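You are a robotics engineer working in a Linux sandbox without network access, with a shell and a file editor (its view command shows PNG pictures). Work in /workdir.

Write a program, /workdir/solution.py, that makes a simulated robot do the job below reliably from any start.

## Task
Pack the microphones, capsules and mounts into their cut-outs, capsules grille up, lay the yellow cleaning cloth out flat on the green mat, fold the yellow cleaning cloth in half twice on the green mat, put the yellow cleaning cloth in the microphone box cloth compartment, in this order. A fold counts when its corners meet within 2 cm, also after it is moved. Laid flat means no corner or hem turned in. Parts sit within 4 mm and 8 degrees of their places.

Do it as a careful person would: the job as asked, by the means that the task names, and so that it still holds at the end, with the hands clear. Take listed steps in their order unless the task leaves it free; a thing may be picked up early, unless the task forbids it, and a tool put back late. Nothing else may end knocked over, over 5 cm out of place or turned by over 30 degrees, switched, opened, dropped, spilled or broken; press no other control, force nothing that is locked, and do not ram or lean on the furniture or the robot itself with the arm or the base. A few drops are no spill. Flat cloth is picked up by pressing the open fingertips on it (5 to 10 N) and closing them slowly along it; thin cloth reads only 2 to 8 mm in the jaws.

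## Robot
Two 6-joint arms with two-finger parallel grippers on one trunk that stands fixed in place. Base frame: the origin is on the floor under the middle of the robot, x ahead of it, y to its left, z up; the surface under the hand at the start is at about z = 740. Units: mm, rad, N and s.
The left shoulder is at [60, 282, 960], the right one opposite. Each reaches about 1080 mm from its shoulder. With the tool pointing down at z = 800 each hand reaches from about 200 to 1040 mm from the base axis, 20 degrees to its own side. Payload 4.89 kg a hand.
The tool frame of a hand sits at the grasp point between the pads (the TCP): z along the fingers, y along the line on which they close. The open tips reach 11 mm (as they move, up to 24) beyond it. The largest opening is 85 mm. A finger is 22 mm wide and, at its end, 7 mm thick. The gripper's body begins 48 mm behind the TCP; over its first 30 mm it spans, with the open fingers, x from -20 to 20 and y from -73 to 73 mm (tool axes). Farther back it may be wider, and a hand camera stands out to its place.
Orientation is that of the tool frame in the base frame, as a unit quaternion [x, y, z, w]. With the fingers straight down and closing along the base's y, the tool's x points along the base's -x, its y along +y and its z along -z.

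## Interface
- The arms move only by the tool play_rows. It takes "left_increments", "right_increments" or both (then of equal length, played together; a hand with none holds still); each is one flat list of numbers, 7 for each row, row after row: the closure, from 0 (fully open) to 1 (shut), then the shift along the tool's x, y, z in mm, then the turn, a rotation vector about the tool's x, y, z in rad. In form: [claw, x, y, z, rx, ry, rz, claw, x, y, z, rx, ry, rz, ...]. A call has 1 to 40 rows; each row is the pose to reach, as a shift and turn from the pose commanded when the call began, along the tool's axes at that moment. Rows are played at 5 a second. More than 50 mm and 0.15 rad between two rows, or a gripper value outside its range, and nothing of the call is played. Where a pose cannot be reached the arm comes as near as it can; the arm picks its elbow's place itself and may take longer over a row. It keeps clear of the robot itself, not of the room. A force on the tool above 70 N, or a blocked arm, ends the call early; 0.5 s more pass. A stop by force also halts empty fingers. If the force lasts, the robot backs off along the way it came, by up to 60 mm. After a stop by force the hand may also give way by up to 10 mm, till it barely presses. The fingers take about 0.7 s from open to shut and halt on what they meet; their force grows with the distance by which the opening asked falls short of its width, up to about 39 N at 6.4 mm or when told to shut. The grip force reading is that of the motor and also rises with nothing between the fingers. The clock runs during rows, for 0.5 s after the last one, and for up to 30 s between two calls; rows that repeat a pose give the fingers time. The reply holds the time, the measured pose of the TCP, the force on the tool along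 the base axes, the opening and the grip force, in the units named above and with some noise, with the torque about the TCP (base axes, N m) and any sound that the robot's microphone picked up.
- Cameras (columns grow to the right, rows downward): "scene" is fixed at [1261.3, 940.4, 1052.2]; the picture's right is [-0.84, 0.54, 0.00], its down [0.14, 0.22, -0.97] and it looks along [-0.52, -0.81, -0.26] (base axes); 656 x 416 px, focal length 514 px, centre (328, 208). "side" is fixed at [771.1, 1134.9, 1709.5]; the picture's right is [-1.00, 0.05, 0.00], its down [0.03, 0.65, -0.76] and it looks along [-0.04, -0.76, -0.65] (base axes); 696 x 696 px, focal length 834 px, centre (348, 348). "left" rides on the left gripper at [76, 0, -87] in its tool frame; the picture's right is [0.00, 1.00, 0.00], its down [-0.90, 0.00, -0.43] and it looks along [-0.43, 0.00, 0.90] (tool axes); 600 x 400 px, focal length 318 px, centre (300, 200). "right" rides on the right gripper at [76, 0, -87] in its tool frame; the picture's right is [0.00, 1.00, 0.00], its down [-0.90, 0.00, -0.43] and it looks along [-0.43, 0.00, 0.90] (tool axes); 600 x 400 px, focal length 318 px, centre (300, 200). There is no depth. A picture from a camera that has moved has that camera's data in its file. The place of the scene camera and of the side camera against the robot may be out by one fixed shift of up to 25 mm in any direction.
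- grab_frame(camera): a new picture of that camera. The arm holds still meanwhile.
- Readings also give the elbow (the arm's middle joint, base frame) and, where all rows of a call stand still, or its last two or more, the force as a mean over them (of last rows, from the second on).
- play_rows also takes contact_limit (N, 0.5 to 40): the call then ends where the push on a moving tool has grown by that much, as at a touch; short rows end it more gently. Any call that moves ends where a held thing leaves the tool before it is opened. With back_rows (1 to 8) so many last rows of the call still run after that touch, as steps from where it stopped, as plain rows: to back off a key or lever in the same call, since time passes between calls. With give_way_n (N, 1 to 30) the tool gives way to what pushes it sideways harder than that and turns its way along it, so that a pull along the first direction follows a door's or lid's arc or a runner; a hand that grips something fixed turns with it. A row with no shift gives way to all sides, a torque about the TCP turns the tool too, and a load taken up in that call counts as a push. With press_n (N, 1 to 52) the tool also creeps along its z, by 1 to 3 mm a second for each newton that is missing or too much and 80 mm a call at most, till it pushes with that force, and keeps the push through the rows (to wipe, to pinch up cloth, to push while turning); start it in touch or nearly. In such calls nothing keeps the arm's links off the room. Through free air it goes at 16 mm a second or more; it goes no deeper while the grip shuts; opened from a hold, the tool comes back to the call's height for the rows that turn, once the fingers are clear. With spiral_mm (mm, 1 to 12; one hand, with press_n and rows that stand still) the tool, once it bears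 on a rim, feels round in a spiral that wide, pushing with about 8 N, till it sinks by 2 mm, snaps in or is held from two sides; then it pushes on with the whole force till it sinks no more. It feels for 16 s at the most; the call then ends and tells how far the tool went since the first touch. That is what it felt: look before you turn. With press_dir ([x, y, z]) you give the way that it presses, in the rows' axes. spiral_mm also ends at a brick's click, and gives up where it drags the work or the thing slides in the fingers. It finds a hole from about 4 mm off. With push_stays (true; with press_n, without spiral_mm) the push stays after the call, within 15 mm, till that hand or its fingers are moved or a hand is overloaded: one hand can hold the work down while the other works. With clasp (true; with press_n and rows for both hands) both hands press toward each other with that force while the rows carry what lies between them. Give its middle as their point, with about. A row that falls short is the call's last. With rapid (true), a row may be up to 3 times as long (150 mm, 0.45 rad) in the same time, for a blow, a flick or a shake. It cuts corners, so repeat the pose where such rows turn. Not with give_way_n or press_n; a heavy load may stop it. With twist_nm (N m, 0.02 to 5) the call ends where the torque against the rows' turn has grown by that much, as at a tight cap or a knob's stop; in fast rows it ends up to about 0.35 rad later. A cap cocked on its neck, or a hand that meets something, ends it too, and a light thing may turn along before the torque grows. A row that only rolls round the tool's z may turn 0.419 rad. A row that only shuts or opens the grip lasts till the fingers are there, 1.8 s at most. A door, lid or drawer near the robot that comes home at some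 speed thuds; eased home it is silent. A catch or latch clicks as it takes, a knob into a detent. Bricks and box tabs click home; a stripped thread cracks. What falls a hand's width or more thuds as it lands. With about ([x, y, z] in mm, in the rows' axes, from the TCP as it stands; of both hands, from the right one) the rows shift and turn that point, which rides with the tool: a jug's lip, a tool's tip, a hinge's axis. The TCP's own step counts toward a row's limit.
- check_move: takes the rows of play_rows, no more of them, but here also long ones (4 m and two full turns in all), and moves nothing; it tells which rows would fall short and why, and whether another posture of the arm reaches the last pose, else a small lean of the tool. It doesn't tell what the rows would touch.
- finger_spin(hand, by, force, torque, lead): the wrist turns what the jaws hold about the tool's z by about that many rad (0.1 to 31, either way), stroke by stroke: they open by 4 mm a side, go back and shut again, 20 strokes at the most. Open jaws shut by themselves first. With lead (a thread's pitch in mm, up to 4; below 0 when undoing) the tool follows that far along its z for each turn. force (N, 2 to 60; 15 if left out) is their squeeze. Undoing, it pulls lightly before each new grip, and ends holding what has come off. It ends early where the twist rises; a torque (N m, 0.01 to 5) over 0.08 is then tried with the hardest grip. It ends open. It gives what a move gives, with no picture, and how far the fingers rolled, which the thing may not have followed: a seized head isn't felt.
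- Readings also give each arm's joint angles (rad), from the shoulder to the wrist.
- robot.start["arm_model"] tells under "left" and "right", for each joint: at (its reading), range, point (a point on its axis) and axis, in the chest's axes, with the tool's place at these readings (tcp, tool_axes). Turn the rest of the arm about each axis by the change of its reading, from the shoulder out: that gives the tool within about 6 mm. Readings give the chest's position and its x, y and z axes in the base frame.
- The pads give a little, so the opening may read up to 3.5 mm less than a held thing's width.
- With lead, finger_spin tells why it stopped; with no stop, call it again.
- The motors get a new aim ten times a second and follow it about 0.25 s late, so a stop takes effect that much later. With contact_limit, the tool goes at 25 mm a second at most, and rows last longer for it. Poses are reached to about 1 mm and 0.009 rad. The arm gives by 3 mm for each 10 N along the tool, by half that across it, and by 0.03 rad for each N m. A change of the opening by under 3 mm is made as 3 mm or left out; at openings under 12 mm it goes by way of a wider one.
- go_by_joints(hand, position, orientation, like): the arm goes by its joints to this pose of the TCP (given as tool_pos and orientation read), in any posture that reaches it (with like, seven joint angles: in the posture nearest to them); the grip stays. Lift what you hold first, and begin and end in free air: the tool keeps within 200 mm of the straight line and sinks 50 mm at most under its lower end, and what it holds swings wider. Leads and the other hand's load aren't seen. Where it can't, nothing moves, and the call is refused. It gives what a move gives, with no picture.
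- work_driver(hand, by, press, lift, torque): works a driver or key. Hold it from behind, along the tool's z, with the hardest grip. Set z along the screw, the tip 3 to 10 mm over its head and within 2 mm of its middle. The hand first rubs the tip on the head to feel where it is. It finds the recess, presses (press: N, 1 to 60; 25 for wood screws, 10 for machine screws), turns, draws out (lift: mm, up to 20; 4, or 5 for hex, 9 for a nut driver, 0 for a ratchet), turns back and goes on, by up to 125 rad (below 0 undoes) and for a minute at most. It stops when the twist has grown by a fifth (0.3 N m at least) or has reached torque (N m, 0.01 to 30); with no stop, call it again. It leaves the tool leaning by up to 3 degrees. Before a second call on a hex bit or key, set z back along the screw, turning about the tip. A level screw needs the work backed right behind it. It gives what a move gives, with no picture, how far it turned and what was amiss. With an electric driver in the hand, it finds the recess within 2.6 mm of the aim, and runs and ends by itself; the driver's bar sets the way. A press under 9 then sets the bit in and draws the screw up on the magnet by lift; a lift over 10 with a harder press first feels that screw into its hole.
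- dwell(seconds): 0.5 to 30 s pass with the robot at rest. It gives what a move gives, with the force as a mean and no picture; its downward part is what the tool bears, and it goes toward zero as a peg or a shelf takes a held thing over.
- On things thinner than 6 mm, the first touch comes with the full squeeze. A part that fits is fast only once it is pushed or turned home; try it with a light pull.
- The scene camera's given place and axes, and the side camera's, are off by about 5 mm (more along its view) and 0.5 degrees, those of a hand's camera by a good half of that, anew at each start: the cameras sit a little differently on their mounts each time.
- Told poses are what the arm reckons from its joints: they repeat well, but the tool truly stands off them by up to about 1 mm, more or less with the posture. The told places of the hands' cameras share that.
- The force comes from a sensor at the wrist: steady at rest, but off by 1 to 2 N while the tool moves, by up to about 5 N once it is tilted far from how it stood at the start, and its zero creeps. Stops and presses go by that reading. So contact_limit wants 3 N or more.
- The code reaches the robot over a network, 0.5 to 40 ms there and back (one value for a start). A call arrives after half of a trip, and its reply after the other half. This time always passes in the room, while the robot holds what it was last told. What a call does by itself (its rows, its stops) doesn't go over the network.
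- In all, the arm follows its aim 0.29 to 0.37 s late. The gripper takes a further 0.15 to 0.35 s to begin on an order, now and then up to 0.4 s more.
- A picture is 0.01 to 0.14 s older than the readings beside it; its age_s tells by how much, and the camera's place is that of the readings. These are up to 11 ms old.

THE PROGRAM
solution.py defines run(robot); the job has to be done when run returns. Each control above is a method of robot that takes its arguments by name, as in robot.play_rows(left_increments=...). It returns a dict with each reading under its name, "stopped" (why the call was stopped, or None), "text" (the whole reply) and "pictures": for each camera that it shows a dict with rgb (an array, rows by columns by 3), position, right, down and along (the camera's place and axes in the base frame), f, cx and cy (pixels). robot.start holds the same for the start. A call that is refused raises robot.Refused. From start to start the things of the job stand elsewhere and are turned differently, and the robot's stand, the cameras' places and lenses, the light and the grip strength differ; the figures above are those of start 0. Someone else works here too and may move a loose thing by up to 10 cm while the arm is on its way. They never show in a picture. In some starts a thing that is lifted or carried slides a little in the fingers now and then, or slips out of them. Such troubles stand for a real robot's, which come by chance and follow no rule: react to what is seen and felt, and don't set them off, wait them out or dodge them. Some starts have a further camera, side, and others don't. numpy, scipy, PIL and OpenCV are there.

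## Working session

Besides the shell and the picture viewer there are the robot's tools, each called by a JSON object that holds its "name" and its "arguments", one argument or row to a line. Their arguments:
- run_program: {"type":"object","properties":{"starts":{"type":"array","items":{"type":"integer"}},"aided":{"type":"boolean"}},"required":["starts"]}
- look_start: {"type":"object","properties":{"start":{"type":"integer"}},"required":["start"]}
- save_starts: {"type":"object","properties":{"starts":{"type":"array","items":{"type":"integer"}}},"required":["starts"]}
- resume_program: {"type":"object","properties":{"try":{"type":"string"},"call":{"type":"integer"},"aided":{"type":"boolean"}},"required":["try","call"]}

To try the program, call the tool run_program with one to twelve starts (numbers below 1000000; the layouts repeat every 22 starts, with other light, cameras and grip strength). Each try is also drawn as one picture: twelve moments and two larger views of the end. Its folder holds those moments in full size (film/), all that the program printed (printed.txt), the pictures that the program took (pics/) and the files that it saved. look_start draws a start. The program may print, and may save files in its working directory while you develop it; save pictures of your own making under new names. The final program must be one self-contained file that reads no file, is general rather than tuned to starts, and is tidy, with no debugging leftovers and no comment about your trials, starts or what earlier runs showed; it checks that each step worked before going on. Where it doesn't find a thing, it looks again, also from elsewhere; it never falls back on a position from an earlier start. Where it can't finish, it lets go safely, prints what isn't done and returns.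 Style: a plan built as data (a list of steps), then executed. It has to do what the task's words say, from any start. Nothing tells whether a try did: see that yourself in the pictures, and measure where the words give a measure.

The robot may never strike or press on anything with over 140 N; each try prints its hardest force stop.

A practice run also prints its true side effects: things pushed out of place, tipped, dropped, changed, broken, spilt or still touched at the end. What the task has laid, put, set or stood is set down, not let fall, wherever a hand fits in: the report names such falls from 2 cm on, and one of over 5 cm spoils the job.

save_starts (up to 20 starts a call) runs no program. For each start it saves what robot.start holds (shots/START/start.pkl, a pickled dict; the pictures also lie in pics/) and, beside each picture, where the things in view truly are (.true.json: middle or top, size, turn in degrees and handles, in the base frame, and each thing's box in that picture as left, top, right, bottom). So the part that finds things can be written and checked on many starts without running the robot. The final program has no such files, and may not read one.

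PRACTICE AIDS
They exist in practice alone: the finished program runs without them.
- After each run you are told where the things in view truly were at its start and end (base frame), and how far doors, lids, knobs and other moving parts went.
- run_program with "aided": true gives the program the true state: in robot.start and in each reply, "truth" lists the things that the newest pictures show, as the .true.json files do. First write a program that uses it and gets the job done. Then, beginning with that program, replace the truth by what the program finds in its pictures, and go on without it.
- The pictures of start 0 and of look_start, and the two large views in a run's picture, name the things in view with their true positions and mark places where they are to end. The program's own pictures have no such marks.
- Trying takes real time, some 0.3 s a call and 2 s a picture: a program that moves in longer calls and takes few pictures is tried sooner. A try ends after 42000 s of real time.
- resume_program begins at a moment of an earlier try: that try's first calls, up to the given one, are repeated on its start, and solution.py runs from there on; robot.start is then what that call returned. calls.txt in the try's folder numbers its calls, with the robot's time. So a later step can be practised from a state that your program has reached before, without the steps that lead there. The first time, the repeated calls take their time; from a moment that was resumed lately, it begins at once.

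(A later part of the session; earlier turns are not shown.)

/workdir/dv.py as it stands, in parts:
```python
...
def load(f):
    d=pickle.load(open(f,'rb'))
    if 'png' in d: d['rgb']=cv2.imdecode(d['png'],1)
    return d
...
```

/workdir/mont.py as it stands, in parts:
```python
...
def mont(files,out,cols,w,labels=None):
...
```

View /workdir/v/a.jpg

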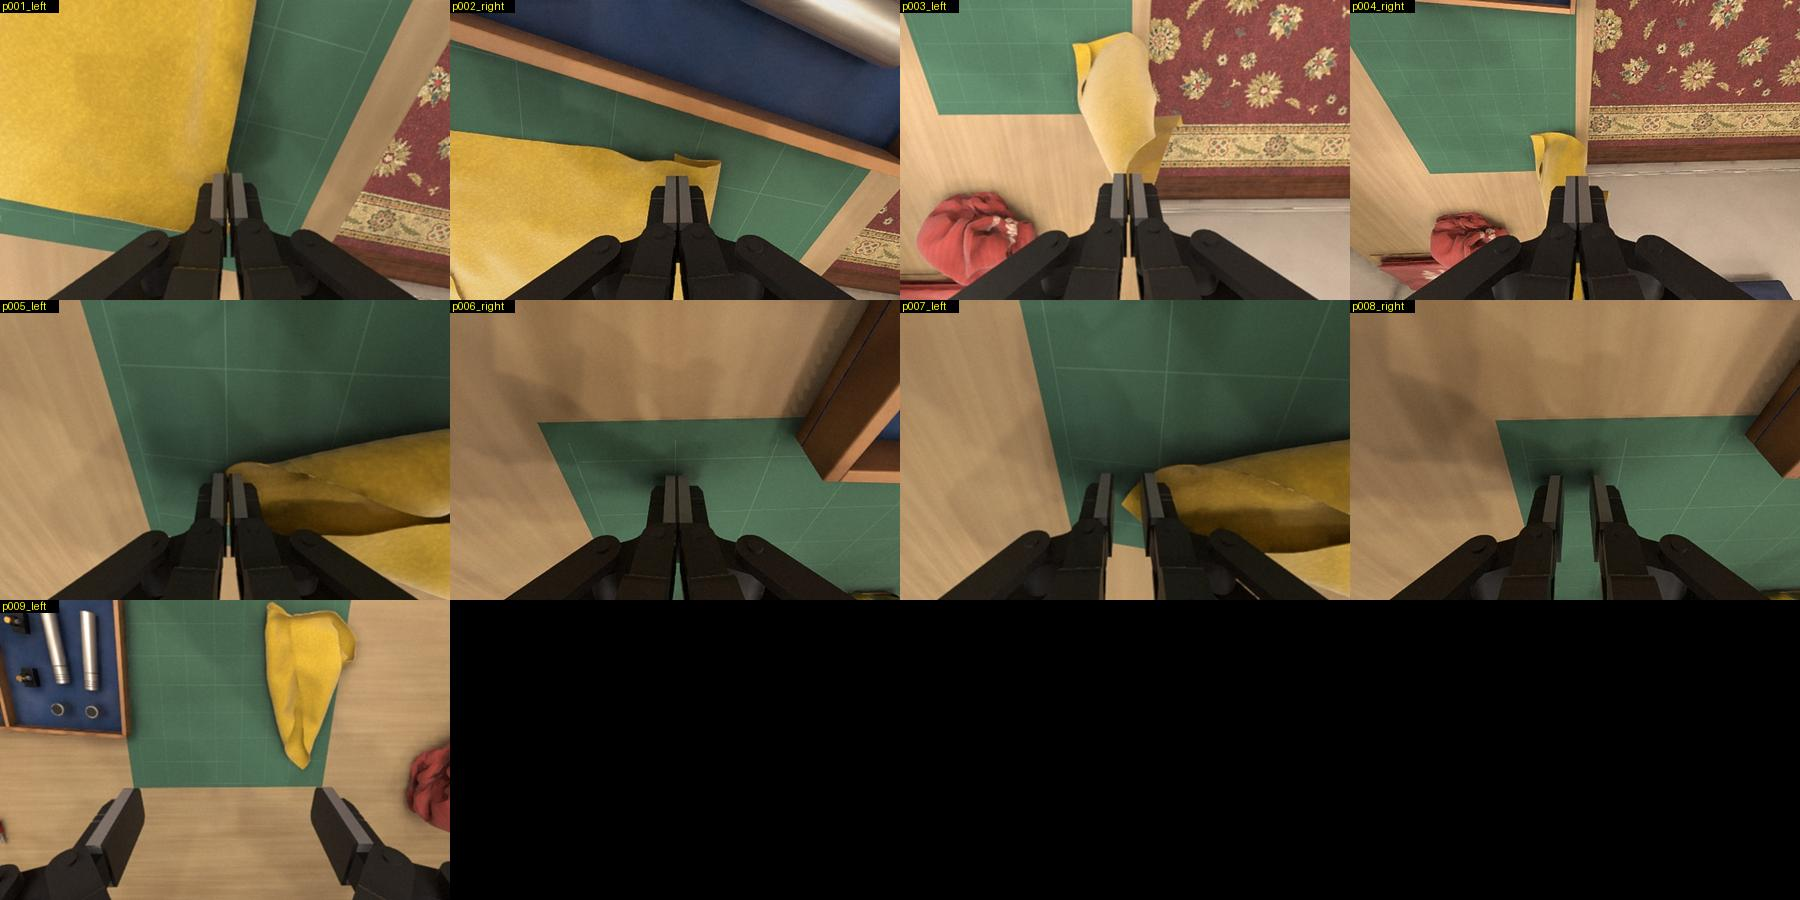

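```bash
cd /workdir && ls && cat src/motion.py src/vision.py src/dev.py
```

```text
dv.py
exp1.py
exp2.py
exp3.py
exp4.py
exp5.py
exp6.py
exphead.py
fake.py
lastpics.py
lay.py
mont.py
pics
reach.py
runs
shots
show.py
solution.py
src
start0
t1.py
t2.py
tools_summary.py
v
import cv2
import numpy as np
from scipy import ndimage, optimize
from scipy.spatial.transform import Rotation

HANDS = ("left", "right")
UP = np.array([0.0, 0.0, 1.0])
TIP = 24.0            # the shut fingertips end this far beyond the TCP
FULL_OPEN = 85.0


def unit(v):
    return np.asarray(v, float) / max(np.linalg.norm(v), 1e-9)


def heading(angle):
    return np.array([np.cos(angle), np.sin(angle), 0.0])


def angle_of(v):
    return float(np.arctan2(v[1], v[0]))


def wrap(angle, period=2 * np.pi):
    return (angle + period / 2) % period - period / 2


def at(point, z):
    return np.array([point[0], point[1], z], float)


def turn(vector):
    return Rotation.from_rotvec(vector).as_matrix()


def tool_down(yaw, lean=0.0):
    """Tool axes with the camera looking toward `yaw`, the fingers leaning that way by `lean`."""
    return turn(UP * yaw) @ turn([0.0, -lean, 0.0]) @ np.diag([-1.0, 1.0, -1.0])


class Arm:
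    """Geometry of one arm and the pose and opening that it was last told."""
    LONGEST, SHORTEST, ROLL = 806.0, 170.0, 2.9

    def __init__(self, name, start):
        self.name = name
        points = np.array(start["arm_model"][name]["point"], float)
        self.base = points[0] + np.array(start["chest position"], float)
        self.offset = 135.0 * np.sign(points[0][1])
        self.opening = FULL_OPEN
        self.sync(start)

    def sync(self, reply):
        self.axes = Rotation.from_quat(reply[self.name + "_orientation"]).as_matrix()
        self.tip = np.array(reply[self.name + "_tool_pos"], float) + TIP * self.axes[:, 2]

    def bearing(self, point):
        return angle_of(point - self.base)

    def posture(self, tip, axes):
        """Distance from the shoulder to the wrist, and the roll of the last joint."""
        wrist = tip - (242.0 + TIP) * axes[:, 2] - self.base
        radius = max(np.hypot(wrist[0], wrist[1]), abs(self.offset))
        ahead = heading(angle_of(wrist) + np.arcsin(self.offset / radius))
        link = unit(np.cross(axes[:, 2], np.cross(UP, ahead)))
        wrist = wrist - 100.0 * link
        roll = np.arctan2(link @ axes[:, 1] * -1.0, -link @ axes[:, 0])
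        span = np.hypot(wrist @ ahead, wrist[2])
        return (span if wrist @ ahead > 0 else 0.0), roll

    def reaches(self, tip, axes, margin=0.0):
        span, roll = self.posture(tip, axes)
        return self.SHORTEST + margin <= span <= self.LONGEST - margin and abs(roll) <= self.ROLL

    def stretched(self, tip, axes):
        """The axes, leaned along the arm by as little as brings the tip within reach."""
        span = self.posture(tip, axes)[0]
        if self.SHORTEST <= span <= self.LONGEST:
            return axes
        hinge = np.cross(heading(self.bearing(tip)), UP) * (1.0 if span > self.LONGEST else -1.0)
        best, least = axes, np.inf
        for lean in np.arange(0.01, 1.0, 0.01):
            leaned = turn(hinge * lean) @ axes
            if leaned[2, 2] > -0.55:
                break
            span = self.posture(tip, leaned)[0]
            miss = max(span - self.LONGEST, self.SHORTEST - span)
            if miss < least:
                best, least = leaned, miss
            if miss <= 0:
                break
        return best

    def upright(self, tips, yaw, most=0.62):
        """The least lean about the closing line that reaches all the tips, or None."""
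        for size in np.arange(0.0, most + 1e-6, 0.04):
            for lean in (size, -size):
                if all(self.reaches(tip, tool_down(yaw, lean), 3.0) for tip in tips):
                    return lean
        return None

    def between(self, first, second, share):
        """A pose part of the way; the roll goes the way round that the last joint allows."""
        parts = []
        for tip, axes in (first, second):
            hinge = np.cross(-UP, axes[:, 2])
            lean = unit(hinge) * np.arccos(np.clip(-axes[2, 2], -1.0, 1.0))
            yaw = angle_of(-(turn(-lean) @ axes)[:, 0])
            free = self.bearing(tip) + wrap(self.posture(tip, axes)[1])
            parts.append(np.r_[tip, lean, free + wrap(yaw - free)])
        mix = parts[0] + share * (parts[1] - parts[0])
        return mix[:3], turn(mix[3:6]) @ tool_down(mix[6])


class Halt(Exception):
    """A step cannot go on."""


class Rig:
    """Moves the fingertips of one or both hands through waypoints in the base frame."""

    def __init__(self, robot):
        self.robot = robot
        self.reply = robot.start
        self.arms = {name: Arm(name, robot.start) for name in HANDS}
        for name, arm in self.arms.items():
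            if self.read(name, "opening") < FULL_OPEN - 3:
                arm.opening = max(0.0, self.read(name, "opening") - 8.0 * (self.read(name, "grip_force") > 4))

    def read(self, hand, what):
        return self.reply[f"{hand}_{what}"]

    def rows(self, ways, step):
        """Rows (tip, axes, opening) for each hand; the hands pass their waypoints together."""
        last = {hand: (self.arms[hand].tip, self.arms[hand].axes, self.arms[hand].opening) for hand in ways}
        rows = {hand: [] for hand in ways}
        for index in range(max(map(len, ways.values()))):
            goal = {}
            for hand, way in ways.items():
                given = tuple(way[min(index, len(way) - 1)]) + (None, None)
                goal[hand] = tuple(old if new is None else new for old, new in zip(last[hand], given))
            count = max(1, *(int(np.ceil(np.linalg.norm(goal[h][0] - last[h][0]) / step - 1e-6)) for h in ways))
            while True:
                legs = {hand: self.leg(hand, last[hand], goal[hand], count) for hand in ways}
                excess = max(self.excess([(rows[h] or [last[h]])[-1]] + legs[h]) for h in ways)
                if excess <= 1.0:
                    break
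                if count > 200:
                    raise Halt("no smooth way to the next pose")
                count = max(count + 1, int(np.ceil(count * min(excess, 2.0))))
            for hand in ways:
                rows[hand] += legs[hand]
            last = goal
        return rows

    def leg(self, hand, first, second, count):
        arm, leg = self.arms[hand], []
        for share in np.arange(1, count + 1) / count:
            tip, axes = arm.between(first[:2], second[:2], share)
            leg.append((tip, arm.stretched(tip, axes), first[2] + share * (second[2] - first[2])))
        return leg

    @staticmethod
    def excess(rows):
        """The largest step between rows, as a share of what the robot allows."""
        worst = 0.0
        for (tip0, axes0, _), (tip1, axes1, _) in zip(rows, rows[1:]):
            shift = np.linalg.norm(tip1 - tip0 - TIP * (axes1[:, 2] - axes0[:, 2]))
            worst = max(worst, shift / 49.0, Rotation.from_matrix(axes0.T @ axes1).magnitude() / 0.147)
        return worst

    def play(self, rows, **options):
        """Plays the rows and returns why they were stopped, or None."""
        for first in range(0, max(map(len, rows.values())), 40):
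            increments = {}
            for hand, own in rows.items():
                arm, flat = self.arms[hand], []
                for tip, axes, opening in own[first:first + 40]:
                    flat.append(np.clip(1.0 - opening / FULL_OPEN, 0.0, 1.0))
                    flat.extend(arm.axes.T @ (tip - arm.tip - TIP * (axes[:, 2] - arm.axes[:, 2])))
                    flat.extend(Rotation.from_matrix(arm.axes.T @ axes).as_rotvec())
                increments[hand + "_increments"] = [float(value) for value in flat]
            self.reply = self.robot.play_rows(**increments, **options)
            stopped = self.reply["stopped"]
            for hand, own in rows.items():
                arm = self.arms[hand]
                arm.tip, arm.axes, arm.opening = own[first:first + 40][-1]
                miss = np.linalg.norm(arm.tip - TIP * arm.axes[:, 2] - self.read(hand, "tool_pos"))
                if miss > 15.0 and not stopped:
                    stopped = f"the {hand} hand fell short"
            if stopped or "press_n" in options:
                for hand in rows:
                    self.arms[hand].sync(self.reply)
            if stopped:
                return stopped
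        return None

    def move(self, step=45.0, hold=0, options=None, **ways):
        """ways: for each hand a list of (tip, axes, opening); None keeps what was before."""
        rows = self.rows(ways, step)
        stopped = self.play({hand: own + own[-1:] * hold for hand, own in rows.items()}, **(options or {}))
        return stopped

    def picture(self, camera):
        return self.robot.grab_frame(camera=camera)["pictures"][camera]


# ---------------------------------------------------------------- pictures

def project(picture, points):
    """Pixels at which the picture shows these points."""
    rel = np.asarray(points, float) - picture["position"]
    depth = np.maximum(rel @ picture["along"], 1e-3)
    return np.stack([picture["cx"] + picture["f"] * (rel @ picture["right"]) / depth,
                     picture["cy"] + picture["f"] * (rel @ picture["down"]) / depth], -1) - 0.5


def rays(picture, pixels):
    pixels = np.asarray(pixels, float) + 0.5
    return (picture["along"] + (pixels[..., :1] - picture["cx"]) / picture["f"] * picture["right"]
            + (pixels[..., 1:] - picture["cy"]) / picture["f"] * picture["down"])


def on_level(picture, pixels, z):
    """Where the rays through these pixels meet the level z."""
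    ray = rays(picture, pixels)
    return picture["position"] + ray * ((z - picture["position"][2]) / np.minimum(ray[..., 2:], -1e-3))


import pickle, time, io
np.set_printoptions(precision=1, suppress=True, linewidth=200)
_T0 = time.time()
_LOG = open("log.txt", "w")
def log(*a):
    print(*a, file=_LOG, flush=True)
class DevRobot:
    def __init__(s, robot):
        s.r = robot; s.start = dict(robot.start); s.start.setdefault('arm_model', {'left': {'point': [[60, 420, 0]]}, 'right': {'point': [[60, -420, 0]]}}); s.Refused = robot.Refused; s.n = 0; s.truth = robot.start.get("truth"); s.t = 0; s.last = robot.start; s.calls = 0
    def __getattr__(s, name):
        f = getattr(s.r, name)
        def g(**kw):
            r = f(**kw); s.calls += 1
            if r.get("truth"): s.truth = r["truth"]
            if "time" in r:
                s.t = r["time"]; s.last = r
                hs = [h for h in HANDS if h + "_increments" in kw]
                log(f"  #{s.calls} t={s.t} n={max([len(kw[h+'_increments'])//7 for h in hs] or [0])}", *[f"{h[0]} {r[h+'_tool_pos']} F{r[h+'_force']} o{r[h+'_opening']} g{r[h+'_grip_force']}" for h in hs], *([r["stopped"][:150]] if r["stopped"] else []), *[f"{k}: {v}" for k, v in r.items() if "sound" in k or "short" in k or "heard" in k])
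            if name == "grab_frame":
                s.n += 1
                p = r["pictures"][kw["camera"]]
                d = {k: v for k, v in p.items() if k != "rgb"}
                d.update(png=cv2.imencode(".png", p["rgb"])[1], truth=r.get("truth"), reading={k: v for k, v in s.last.items() if k not in ("pictures", "text", "truth")}, call=s.calls)
                pickle.dump(d, open(f"p{s.n:03d}_{kw['camera']}.pkl", "wb"))
                c = s.thing("yellow cleaning cloth")
                log(f"  #{s.calls} pic p{s.n:03d} {kw['camera']}", *([np.array(c[0]["own_corners"]).astype(int).tolist(), c[0]["lies_open"], c[0]["top_z"]] if c and r.get("truth") else []))
            return r
        return g
    def thing(s, name):
        return [x for x in (s.truth or []) if x["name"] == name]
```

```bash
cd /workdir && cat exphead.py exp6.py && cat dv.py lastpics.py mont.py lay.py fake.py
```

```text
TABLE=740.
SIDE=295.
def view_pose(arm,target,height,yaw,lean=-0.1):
    axes=tool_down(yaw,lean)
    for _ in range(4):
        ray=axes@unit([-0.215,0,1.])
        cam=at(target,TABLE)-ray*height/-ray[2]
        tip=cam-axes@np.array([76.,0,-87-TIP])
        axes=arm.stretched(tip,axes)
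    return tip,axes,FULL_OPEN
def pinch_pose(arm,xy,closing,z=TABLE+2,also=()):
    best=None
    for dev in np.arange(0,1.6,0.1):
        for s in (1,-1):
            for side in (1,-1):
                yaw=closing+s*dev+side*np.pi/2
                lean=arm.upright([at(xy,z),at(xy,z+60),*also],yaw,0.56)
                if lean is None: continue
                cost=dev+abs(lean)*0.7+0.12*abs(arm.posture(at(xy,z),tool_down(yaw,lean))[1])
                if best is None or cost<best[0]: best=(cost,yaw,lean)
    if best is None: raise Halt('out of reach %s %s'%(arm.name,xy))
    _,yaw,lean=best
    return at(xy,z+11*abs(np.sin(lean))-0.6),tool_down(yaw,lean),yaw,lean

def pinch(rig,spots,w=24,force=8,n=4,slide=0.):
    rig.move(**{h:[(t+UP*80,a,w),(t+UP*14,a,w),(t+UP*3,a,w)] for h,(t,a,*_) in spots.items()},hold=0)
    rows={}
    for h,(t,a,*_) in spots.items():
        t=t+UP*3
        rows[h]=[(t,a,w)]*4+[(t+a[:,0]*slide*(k+1),a,o) for k,o in enumerate(np.linspace(w,0,n+1)[1:])]
    rig.play(rows,press_n=force)
    rig.move(**{h:[(rig.arms[h].tip+UP*25,)] for h in spots},step=13,hold=1)
    for h in spots: rig.arms[h].sync(rig.reply)
def sweep(rig,outs,w=14,far=40,dz=0):
    rows={}
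    for h,out in outs.items():
        a=rig.arms[h]; t=a.tip
        r=[(t,a.axes,w)]*3+[(t+out*k*far/5+UP*dz,a.axes,w) for k in range(1,6)]
        r+=[(t+out*(far+5)+UP*k,a.axes,w) for k in (10,40,80)]
        rows[h]=r
    rig.play(rows)
def setup(robot):
    global L,R,c0,U,V,au,av,M,uv,corners,look,rig,Rhome
    rig=Rig(robot); L,R=rig.arms['left'],rig.arms['right']
    if not robot.thing('green mat'): rig.picture('side')
    m=robot.thing('green mat')[0]; c0=np.array(m['top']); a=np.radians(m['yaw']); U=-heading(a); V=heading(a+np.pi/2); au,av=angle_of(U),angle_of(V)
    M=lambda u,v,z=0: c0+U*u+V*v+UP*z
    uv=lambda p: np.array([(p-c0)@U,(p-c0)@V])
    corners=lambda: np.array(robot.thing('yellow cleaning cloth')[0]['own_corners'])
    Rhome=(np.array([570,-260,980.]),tool_down(0),85)
    def look(t,height=450,yaw=None):
        rig.move(left=[view_pose(L,t,height,av if yaw is None else yaw)],right=[Rhome]); rig.picture('left')
def low(arm,p,z): return at(p,TABLE+z+11*np.hypot(*arm.stretched(at(p,TABLE+z),arm.axes)[:2,2]))
def run(robot):
    robot=DevRobot(robot); setup(robot)
    c=corners(); nf,ff=c[0],c[3]
    e=unit((ff-nf)*[1,1,0]); n=np.cross(e,UP)
    sp={'right':pinch_pose(R,nf+e*12+n*6,angle_of(n)),'left':pinch_pose(L,ff-e*12+n*10,angle_of(n))}
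    pinch(rig,sp)
    rig.picture('left'); rig.picture('right')
    ur,ul=-135,115
    AR=tool_down(au); AL=tool_down(au)
    rig.move(right=[(R.tip+UP*120+V*60,),(M(ur,-170,335),AR)],left=[(L.tip+UP*120+V*60,),(M(ul,-170,335),AL)],step=40)
    rig.move(right=[(M(ur-25,-170,335),)],left=[(M(ul+25,-170,335),)],step=5,options={'contact_limit':3})
    rig.picture('left'); rig.picture('right')
    W=np.linalg.norm(L.tip-R.tip)-4; log('W',W); ur,ul=-10-W/2,-10+W/2
    path=[(-150,280),(-85,200),(45,75),(100,25),(120,14)]
    rig.move(right=[(M(ur,*q),) for q in path]+[(low(R,M(ur,125),3),)],left=[(M(ul,*q),) for q in path]+[(low(L,M(ul,125),3),)],step=35)
    rig.picture('left'); rig.picture('right')
    sweep(rig,{'left':V,'right':V})
    rig.picture('left'); rig.picture('right')
    look(M(-10,-10))
import glob,pickle,os,sys
for f in ('motion','vision'): exec(open(f'/workdir/src/{f}.py').read())
from mont import mont
np.set_printoptions(precision=1, suppress=True, linewidth=200)
def load(f):
    d=pickle.load(open(f,'rb'))
    if 'png' in d: d['rgb']=cv2.imdecode(d['png'],1)
    return d
def tr(d,name): return [x for x in (d.get('truth') or []) if x['name']==name]
from dv import *
r=sorted(glob.glob('runs/*'))[-1] if sys.argv[1]=='-' else glob.glob('runs/%s*'%sys.argv[1])[0]
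fs=sorted(glob.glob(r+'/p[0-9]*.pkl'))
if len(sys.argv)>4: fs=eval('fs[%s]'%sys.argv[4])
mont([load(f)['rgb'] for f in fs],'v/a.jpg',int(sys.argv[2]),int(sys.argv[3]),[os.path.basename(f)[:-4] for f in fs]); print(r)
import sys
from PIL import Image, ImageDraw
def mont(files,out,cols,w,labels=None):
    ims=[Image.open(f).convert('RGB') if isinstance(f,str) else Image.fromarray(f) for f in files]
    ims=[i.resize((w,int(i.height*w/i.width)),Image.LANCZOS) for i in ims]
    h=max(i.height for i in ims)
    rows=(len(ims)+cols-1)//cols
    M=Image.new('RGB',(cols*w,rows*h))
    for k,i in enumerate(ims):
        d=ImageDraw.Draw(i); 
        lab=labels[k] if labels else (files[k][-40:] if isinstance(files[k],str) else str(k))
        d.rectangle((0,0,6*len(lab)+4,12),fill=(0,0,0)); d.text((2,0),lab,fill=(255,255,0))
        M.paste(i,((k%cols)*w,(k//cols)*h))
    M.save(out)
if __name__=='__main__':
    mont(sys.argv[4:],sys.argv[1],int(sys.argv[2]),int(sys.argv[3]))
import json,glob,pickle
import numpy as np
def layout(s):
    th={}
    for f in glob.glob(f'shots/{s}/pics/*.true.json'):
        for t in json.load(open(f))['things']: th.setdefault(t['name'],{})[tuple(t.get('centre',t.get('top')))]=t
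    return {k:list(v.values()) for k,v in th.items()}
"""Offline dry run with a kinematic fake robot: catches crashes and row limit violations."""
import sys,pickle,numpy as np,json,glob,os,runpy
from scipy.spatial.transform import Rotation as Rot
from lay import layout
class Refused(Exception): pass
class Fake:
    Refused=Refused
    def __init__(s,n):
        s.start=pickle.load(open(f'/workdir/shots/{n}/start.pkl','rb')); s.T=[t for v in layout(n).values() for t in v]; s.start['truth']=s.T; s.cur=dict(s.start); s.t=0
    def play_rows(s,**kw):
        r=dict(s.cur); r['pictures']={}
        for h in('left','right'):
            if h+'_increments' not in kw: continue
            a=np.array(kw[h+'_increments']).reshape(-1,7); assert len(a)<=40
            p=np.array(r[h+'_tool_pos']); R=Rot.from_quat(r[h+'_orientation'])
            z=np.vstack([np.zeros(7),a])
            assert np.linalg.norm(np.diff(z[:,1:4],axis=0),axis=1).max()<=50,'step'
            q=Rot.from_rotvec(z[:,4:]); assert (q[:-1].inv()*q[1:]).magnitude().max()<=.15,'turn'
            r[h+'_tool_pos']=list(p+R.apply(a[-1,1:4])); r[h+'_orientation']=list((R*q[-1]).as_quat()); r[h+'_opening']=max(2,85*(1-a[-1,0]))
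        s.t+=len(a)/5+.5; r['time']=round(s.t,1); s.cur=r; return r
    def grab_frame(s,camera): return {'pictures':{camera:s.start['pictures'][camera]},'truth':s.T,'stopped':None}
if __name__=='__main__':
    f=Fake(int(sys.argv[1])); os.makedirs('/tmp/f',exist_ok=True)
    if len(sys.argv)>2:
        c=[t for t in f.T if 'yellow' in t['name']][0]; g=f.grab_frame; n=[0]
        def gf(camera):
            n[0]+=1
            if n[0]==2: c['own_corners']=[[861,124,741],[1058,321,741],[861,518,741],[664,321,741]]; c['centre']=[861,321,741]
            if n[0]==4: c['lies_open']=1
            return g(camera)
        f.grab_frame=gf
    os.chdir('/tmp/f'); runpy.run_path('/workdir/solution.py')['run'](f); print('ok',f.t)
```

```bash
cd /workdir && cat exp4.py && ls runs runs/009_start0 runs/003_start0 && cat shots/0/pics/000_left.true.json | head -c 3500
```

```text
TABLE=740.
SIDE=278.
def view_pose(arm,target,height,yaw,lean=-0.1):
    axes=tool_down(yaw,lean)
    for _ in range(4):
        ray=axes@unit([-0.215,0,1.])
        cam=at(target,TABLE)-ray*height/-ray[2]
        tip=cam-axes@np.array([76.,0,-87-TIP])
        axes=arm.stretched(tip,axes)
    return tip,axes,FULL_OPEN
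def pinch_pose(arm,xy,closing,z=TABLE+2,also=()):
    best=None
    for dev in np.arange(0,1.6,0.1):
        for s in (1,-1):
            for side in (1,-1):
                yaw=closing+s*dev+side*np.pi/2
                lean=arm.upright([at(xy,z),at(xy,z+60),*also],yaw,0.56)
                if lean is None: continue
                cost=dev+abs(lean)*0.7+0.12*abs(arm.posture(at(xy,z),tool_down(yaw,lean))[1])
                if best is None or cost<best[0]: best=(cost,yaw,lean)
    if best is None: raise Halt('out of reach %s %s'%(arm.name,xy))
    _,yaw,lean=best
    return at(xy,z+11*abs(np.sin(lean))-0.6),tool_down(yaw,lean),yaw,lean
def pinch(rig,spots,w=36,depth=2.):
    rig.move(**{h:[(t+UP*80,a,w),(t+UP*14,a,w)] for h,(t,a,*_) in spots.items()},hold=0)
    rows={}
    for h,(t,a,*_) in spots.items():
        r=[(t+UP*k,a,w) for k in (7,2,-1,-depth)]
        for k,o in enumerate(np.linspace(w,0,7)[1:]): r.append((t-UP*(depth+0.4*(k%2)-0.15*k),a,o))
        r+=[(t-UP*(depth-1.2),a,0),(t-UP*(depth-1.6),a,0),(t-UP*(depth-2),a,0)]
        rows[h]=r
    rig.play(rows)
def release(rig,hs,w=36,away=None):
    rows={}
    for h in hs:
        a=rig.arms[h]; t=a.tip
        r=[(t+UP*0.4*(k%2),a.axes,o) for k,o in enumerate([8,16,24,30,w,w,w])]
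        r+=[(t+UP*k,a.axes,w) for k in (5,15,35,70)]
        rows[h]=r
    rig.play(rows)
def run(robot):
    robot=DevRobot(robot); rig=Rig(robot); L,R=rig.arms['left'],rig.arms['right']
    m=robot.thing('green mat')[0]; c0=np.array(m['top']); a=np.radians(m['yaw']); U=-heading(a); V=heading(a+np.pi/2); au,av=angle_of(U),angle_of(V)
    M=lambda u,v,z=0: c0+U*u+V*v+UP*z
    uv=lambda p: np.array([(p-c0)@U,(p-c0)@V])
    corners=lambda: np.array(robot.thing('yellow cleaning cloth')[0]['own_corners'])
    c=corners(); cen=np.array(robot.thing('yellow cleaning cloth')[0]['centre'])
    bx=robot.thing('microphone box')[0]; y=np.radians(bx['yaw']); bc=np.array(bx['centre'])
    B=np.array([uv(bc+heading(y)*125*i+heading(y+np.pi/2)*170*j) for i,j in((1,1),(1,-1),(-1,-1),(-1,1))])
    du=-140-B[:,0].max()
    Rhome=(R.tip.copy(),R.axes.copy(),85)
    if du<0:
        p=at(bc-heading(y+np.pi/2)*39.5,756)
        yaw=min((y,y+np.pi),key=lambda q:abs(wrap(q-R.bearing(p))))
        A=tool_down(yaw)
        rig.move(left=[(L.tip+[0,120,0],)],right=[(p+UP*100,A,24),(p+UP*30,)])
        rig.move(right=[(p,)],step=10)
        rig.move(right=[(p,A,0)],hold=1)
        rig.move(right=[(p+U*du,)],step=12,hold=1)
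        rig.move(right=[(None,None,24)])
        rig.move(right=[(R.tip+UP*100,),Rhome])
    def look(t,height=500,yaw=av):
        rig.move(left=[view_pose(L,t,height,yaw)],right=[Rhome]); rig.picture('left')
    look(cen,330,L.bearing(cen))
    s=pinch_pose(L,c[0]+unit((cen-c[0])*[1,1,0])*15,L.bearing(c[0])+np.pi/2)
    pinch(rig,{'left':s})
    d=unit(M(-110,90)-M(190,-130)); A=tool_down(angle_of(d)-np.pi)
    A=tool_down(min((angle_of(d),angle_of(d)+np.pi),key=lambda q:abs(wrap(q-0.2))))
    rig.move(left=[(s[0]+UP*100,),(M(190,-130,430),A)],hold=3)
    rig.move(left=[(M(170,-115,370),),(M(-60,55,70),),(M(-110,90,6),)],step=32)
    release(rig,['left'])
    look(M(30,-10),500,angle_of(d)+np.pi/2)
    for it in range(2):
        c=corners(); cen=c.mean(0)
        t=robot.thing('yellow cleaning cloth')[0]
        if t['lies_open']>0.95: break
        cen=np.array(t['centre'])
        best=None
        for i in range(4):
            for j in ((i+1)%4,(i-1)%4):
                if np.hypot(*(c[i]-R.base)[:2])>1010 or np.hypot(*(c[j]-L.base)[:2])>1010: continue
                mid=(c[i]+c[j])/2; e=unit(c[j]-c[i]); n=np.cross(UP,e)
                sc=np.linalg.norm(c[i]-c[j])+abs((cen-mid)@n)+60*(e@U)+5*min(c[j,2]-740,4)+5*min(c[i,2]-740,4)
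                if best is None or sc>best[0]: best=(sc,i,j)
        _,i,j=best; log('pair',i,j)
        e=unit((c[j]-c[i])*[1,1,0]); n=np.cross(UP,e); n*=np.sign((cen-c[i])@n)
        sp={'right':pinch_pose(R,c[i]+unit((cen-c[i])*[1,1,0])*20,angle_of(n)),'left':pinch_pose(L,c[j]+unit((cen-c[j])*[1,1,0])*20,angle_of(n))}
        log('spots',{h:np.degrees(s[2:]) for h,s in sp.items()},np.degrees(angle_of(e)))
        pinch(rig,sp)
        W=SIDE-36
        ur,ul=25-W/2,25+W/2
        AR=tool_down(au); AL=tool_down(au-0.4)
        rig.move(right=[(R.tip+UP*120,),(M(ur+15,-190,330),AR)],left=[(L.tip+UP*120,),(M(ul-15,-190,330),AL)],step=40)
        for k in (10,5,0,-5):
            rig.move(right=[(M(ur+k,-190,330),)],left=[(M(ul-k,-190,330),)])
            if (np.array(rig.read('right','force'))-rig.read('left','force'))@U>5: break
        rig.picture('scene')
        ur+=k+2; ul-=k+2
        path=[(-170,280),(-100,200),(40,70),(95,20),(115,6)]
        rig.move(right=[(M(ur,*q),) for q in path],left=[(M(ul,*q),) for q in path],step=35)
        release(rig,HANDS)
        look(M(25,-10))
    if robot.thing('yellow cleaning cloth')[0]['lies_open']<0.9: return
    c=corners(); q=np.array([uv(p) for p in c])
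    nb,fb,ff,nf=[c[np.argmax(q@k)] for k in ([-1,1],[1,1],[1,-1],[-1,-1])]
    e=unit(fb-nb); n=unit(nf-nb); k=15
    a0,b0=nb+(e+n)*k,fb+(n-e)*k; a1,b1=nf+(e-n)*k,ff-(n+e)*k
    sp={'right':pinch_pose(R,a0,av,also=[a1]),'left':pinch_pose(L,b0,av,also=[b1])}
    log('spots',{h:np.degrees(s[2:]) for h,s in sp.items()})
    pinch(rig,sp)
    arc=[(0.06,35),(0.25,85),(0.5,105),(0.75,80),(0.93,35),(1,10)]
    rig.move(right=[(at(a0+(a1-a0)*s,TABLE+z),) for s,z in arc],left=[(at(b0+(b1-b0)*s,TABLE+z),) for s,z in arc],step=28)
    release(rig,HANDS)
    look(M(25,-50),400)
    c=corners(); q=np.array([uv(p) for p in c]); o=np.argsort(q[:,0])
    near,far=c[o[:2]].mean(0),c[o[2:]].mean(0)
    e=unit((far-near)*[1,1,0]); n=np.cross(UP,e); n*=np.sign(n@V)
    a0=near+n*SIDE/4+e*15; a1=far+n*SIDE/4-e*15
    sp={'left':pinch_pose(L,a0,angle_of(e),z=TABLE+3,also=[a1])}
    log('spots',{h:np.degrees(s[2:]) for h,s in sp.items()})
    pinch(rig,sp)
    rig.move(left=[(at(a0+(a1-a0)*s,TABLE+z+4),) for s,z in arc],step=28)
    release(rig,['left'])
    look(M(80,-80),300)
    c=corners(); k=c.mean(0); d=unit(n-e)
    sp={'left':pinch_pose(L,k+d*22,angle_of(d)+np.pi/2,z=TABLE+5)}
    pinch(rig,sp)
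    rig.move(left=[(L.tip+UP*220,)],step=25,hold=2); rig.picture('scene')
    cc=np.array(robot.start['truth'] and [x for x in robot.start['truth'] if 'compartment' in x['name']][0]['top'])+U*min(du,0)
    rig.move(left=[(M(0,0,200)+d*60,),(M(0,0,170)+d*40,),(M(0,0,40)-d*50,),(M(0,0,10)-d*80,)],step=25)
    release(rig,['left'])
    look(M(0,0),300)
runs:
003_start0
004_start0
005_start0
006_start1
006_start13
006_start4
006_start7
007_start0
007_start13
007_start2
007_start20
007_start7
007_start9
008_start13
009_start0

runs/003_start0:
calls.txt
film
film.png
p01__left.pkl
p02__left.pkl
p03__left.pkl
p04__left.pkl
p05__left.pkl
p06__left.pkl
pics
printed.txt
solution.py

runs/009_start0:
calls.txt
film
film.png
log.txt
p001_left.pkl
p002_right.pkl
p003_left.pkl
p004_right.pkl
p005_left.pkl
p006_right.pkl
p007_left.pkl
p008_right.pkl
p009_left.pkl
pics
printed.txt
solution.py
{"time_s": 0.0, "things": [{"name": "microphone box", "centre": [550.0, 83.0, 754.0], "size": [250.0, 340.0, 28.0], "yaw": -49.0, "tilt": 0, "foot_top_z": [740.0, 768.0], "box": [0, 0, 302, 269]}, {"name": "pencil microphone", "centre": [579.0, 141.0, 758.0], "size": [20.0, 20.0, 120.0], "yaw": 45.0, "tilt": 90, "foot_top_z": [748.0, 768.0], "box": [143, 120, 217, 200]}, {"name": "microphone capsule", "centre": [644.0, 61.0, 762.0], "size": [21.0, 21.0, 28.0], "yaw": 131.0, "tilt": 0, "foot_top_z": [748.0, 776.0], "box": [110, 200, 137, 224]}, {"name": "swivel mount", "centre": [520.0, 130.0, 764.0], "size": [20.0, 32.0, 33.0], "yaw": 37.0, "tilt": 0, "foot_top_z": [748.0, 781.0], "box": [144, 95, 179, 127]}, {"name": "pencil microphone", "centre": [625.0, 171.0, 758.0], "size": [20.0, 20.0, 120.0], "yaw": 38.0, "tilt": 90, "foot_top_z": [748.0, 768.0], "box": [170, 163, 250, 229]}, {"name": "microphone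 capsule", "centre": [688.0, 99.0, 762.0], "size": [21.0, 21.0, 28.0], "yaw": 131.0, "tilt": 0, "foot_top_z": [748.0, 776.0], "box": [148, 230, 171, 254]}, {"name": "swivel mount", "centre": [575.0, 65.0, 764.0], "size": [20.0, 32.0, 33.0], "yaw": 44.0, "tilt": 0, "foot_top_z": [748.0, 781.0], "box": [99, 143, 132, 173]}, {"name": "yellow cleaning cloth", "centre": [1033.0, 566.0, 756.0], "corners": [[937.0, 633.0, 752.0], [1016.0, 436.0, 741.0], [1102.0, 509.0, 752.0], [1080.0, 676.0, 742.0]], "top_z": 797.0, "own_corners": [[1016.0, 436.0, 741.0], [1052.0, 541.0, 742.0], [1080.0, 676.0, 742.0], [947.0, 553.0, 742.0]], "lies_open": 0.31, "box": [383, 374, 473, 400]}, {"name": "green mat", "top": [845.0, 279.0, 740.0], "size": [400.0, 370.0], "yaw": -135.0}, {"name": "microphone box cloth compartment", "top": [598.0, 124.0, 748.0], "size": [234.0, 198.0], "yaw": -49.0}, {"name": "blue jack lead", "centre": [543.0, -260.0, 743.0], "corners": [[499.0, -201.0, 742.0], [484.0, -216.0, 742.0], [587.0, -329.0, 747.0], [612.0, -304.0, 747.0]], "top_z": 747.0}, {"name": "red jack lead", "centre": [592.0, -210.0, 743.0], "corners": [[549.0, -151.0, 742.0], [533.0, -167.0, 742.0], [636.0, -280.0, 747.0], [662.0, -255.0, 747.0]], "top_z": 747.0}, {"name": "blue jack plug", "centre": [637.0, -329.0, 747.0], "size": [14.0, 14.0, 74.0], "yaw": -135.0, "tilt": 90, "foot_top_z": [740.0, 754.0]}, {"name": "blue jack plug", "centre": [612.0, -354.0, 747.0], "size": [14.0, 14.0, 74.0], "yaw": -135.0, "tilt": 90, "foot_top_z": [740.0, 754.0]}, {"name": "red jack plug", "centre": [661.0, -305.0, 747.0], "size": [14.0, 14.0, 74.0], "yaw": -135.0, "tilt": 90, "foot_top_z": [740.0, 754.0]}, {"name": "red jack plug", "centre": [687.0, -279.0, 747.0], "size": [14.0, 14.0, 74.0], "yaw": -135.0, "tilt":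 90, "foot_top_z": [740.0, 754.0]}]}
```

View /workdir/start0/pics/000_side.png

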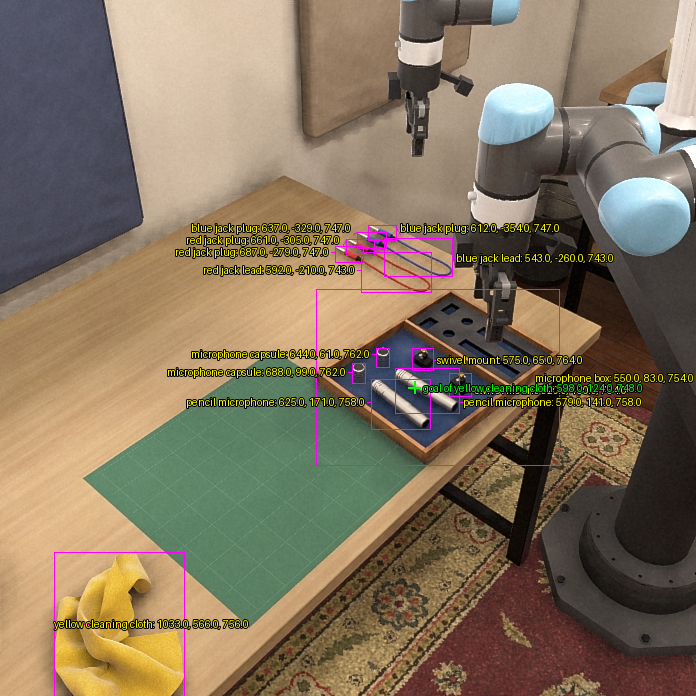

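```bash
cd /workdir && python3 -c "
from dv import *
fs=sorted(glob.glob('runs/003_start0/p0*.pkl'))
ims=[]
for f in fs:
    d=load(f); print(f,d.keys() if f==fs[0] else '',d['position'],d['along'],d['f']); ims.append(d['rgb'])
mont(ims,'v/a.jpg',2,800)
"
```

```text
runs/003_start0/p01__left.pkl dict_keys(['position', 'right', 'down', 'along', 'f', 'cx', 'cy', 'age_s', 'rgb', 'truth', 'reading']) [ 444.1   82.7 1066.1] [ 0.4  0.  -0.9] 317.5
runs/003_start0/p02__left.pkl  [486.  125.1 967.6] [ 0.1 -0.  -1. ] 317.5
runs/003_start0/p03__left.pkl  [359.1  14.1 967.7] [ 0.1 -0.  -1. ] 317.5
runs/003_start0/p04__left.pkl  [379.3 124.1 889.9] [ 0.7 -0.  -0.7] 317.5
runs/003_start0/p05__left.pkl  [ 824.   560.7 1086.1] [ 0.4 -0.  -0.9] 317.5
runs/003_start0/p06__left.pkl  [1028.9  527.9 1057.6] [ 0.   0.2 -1. ] 317.5
```

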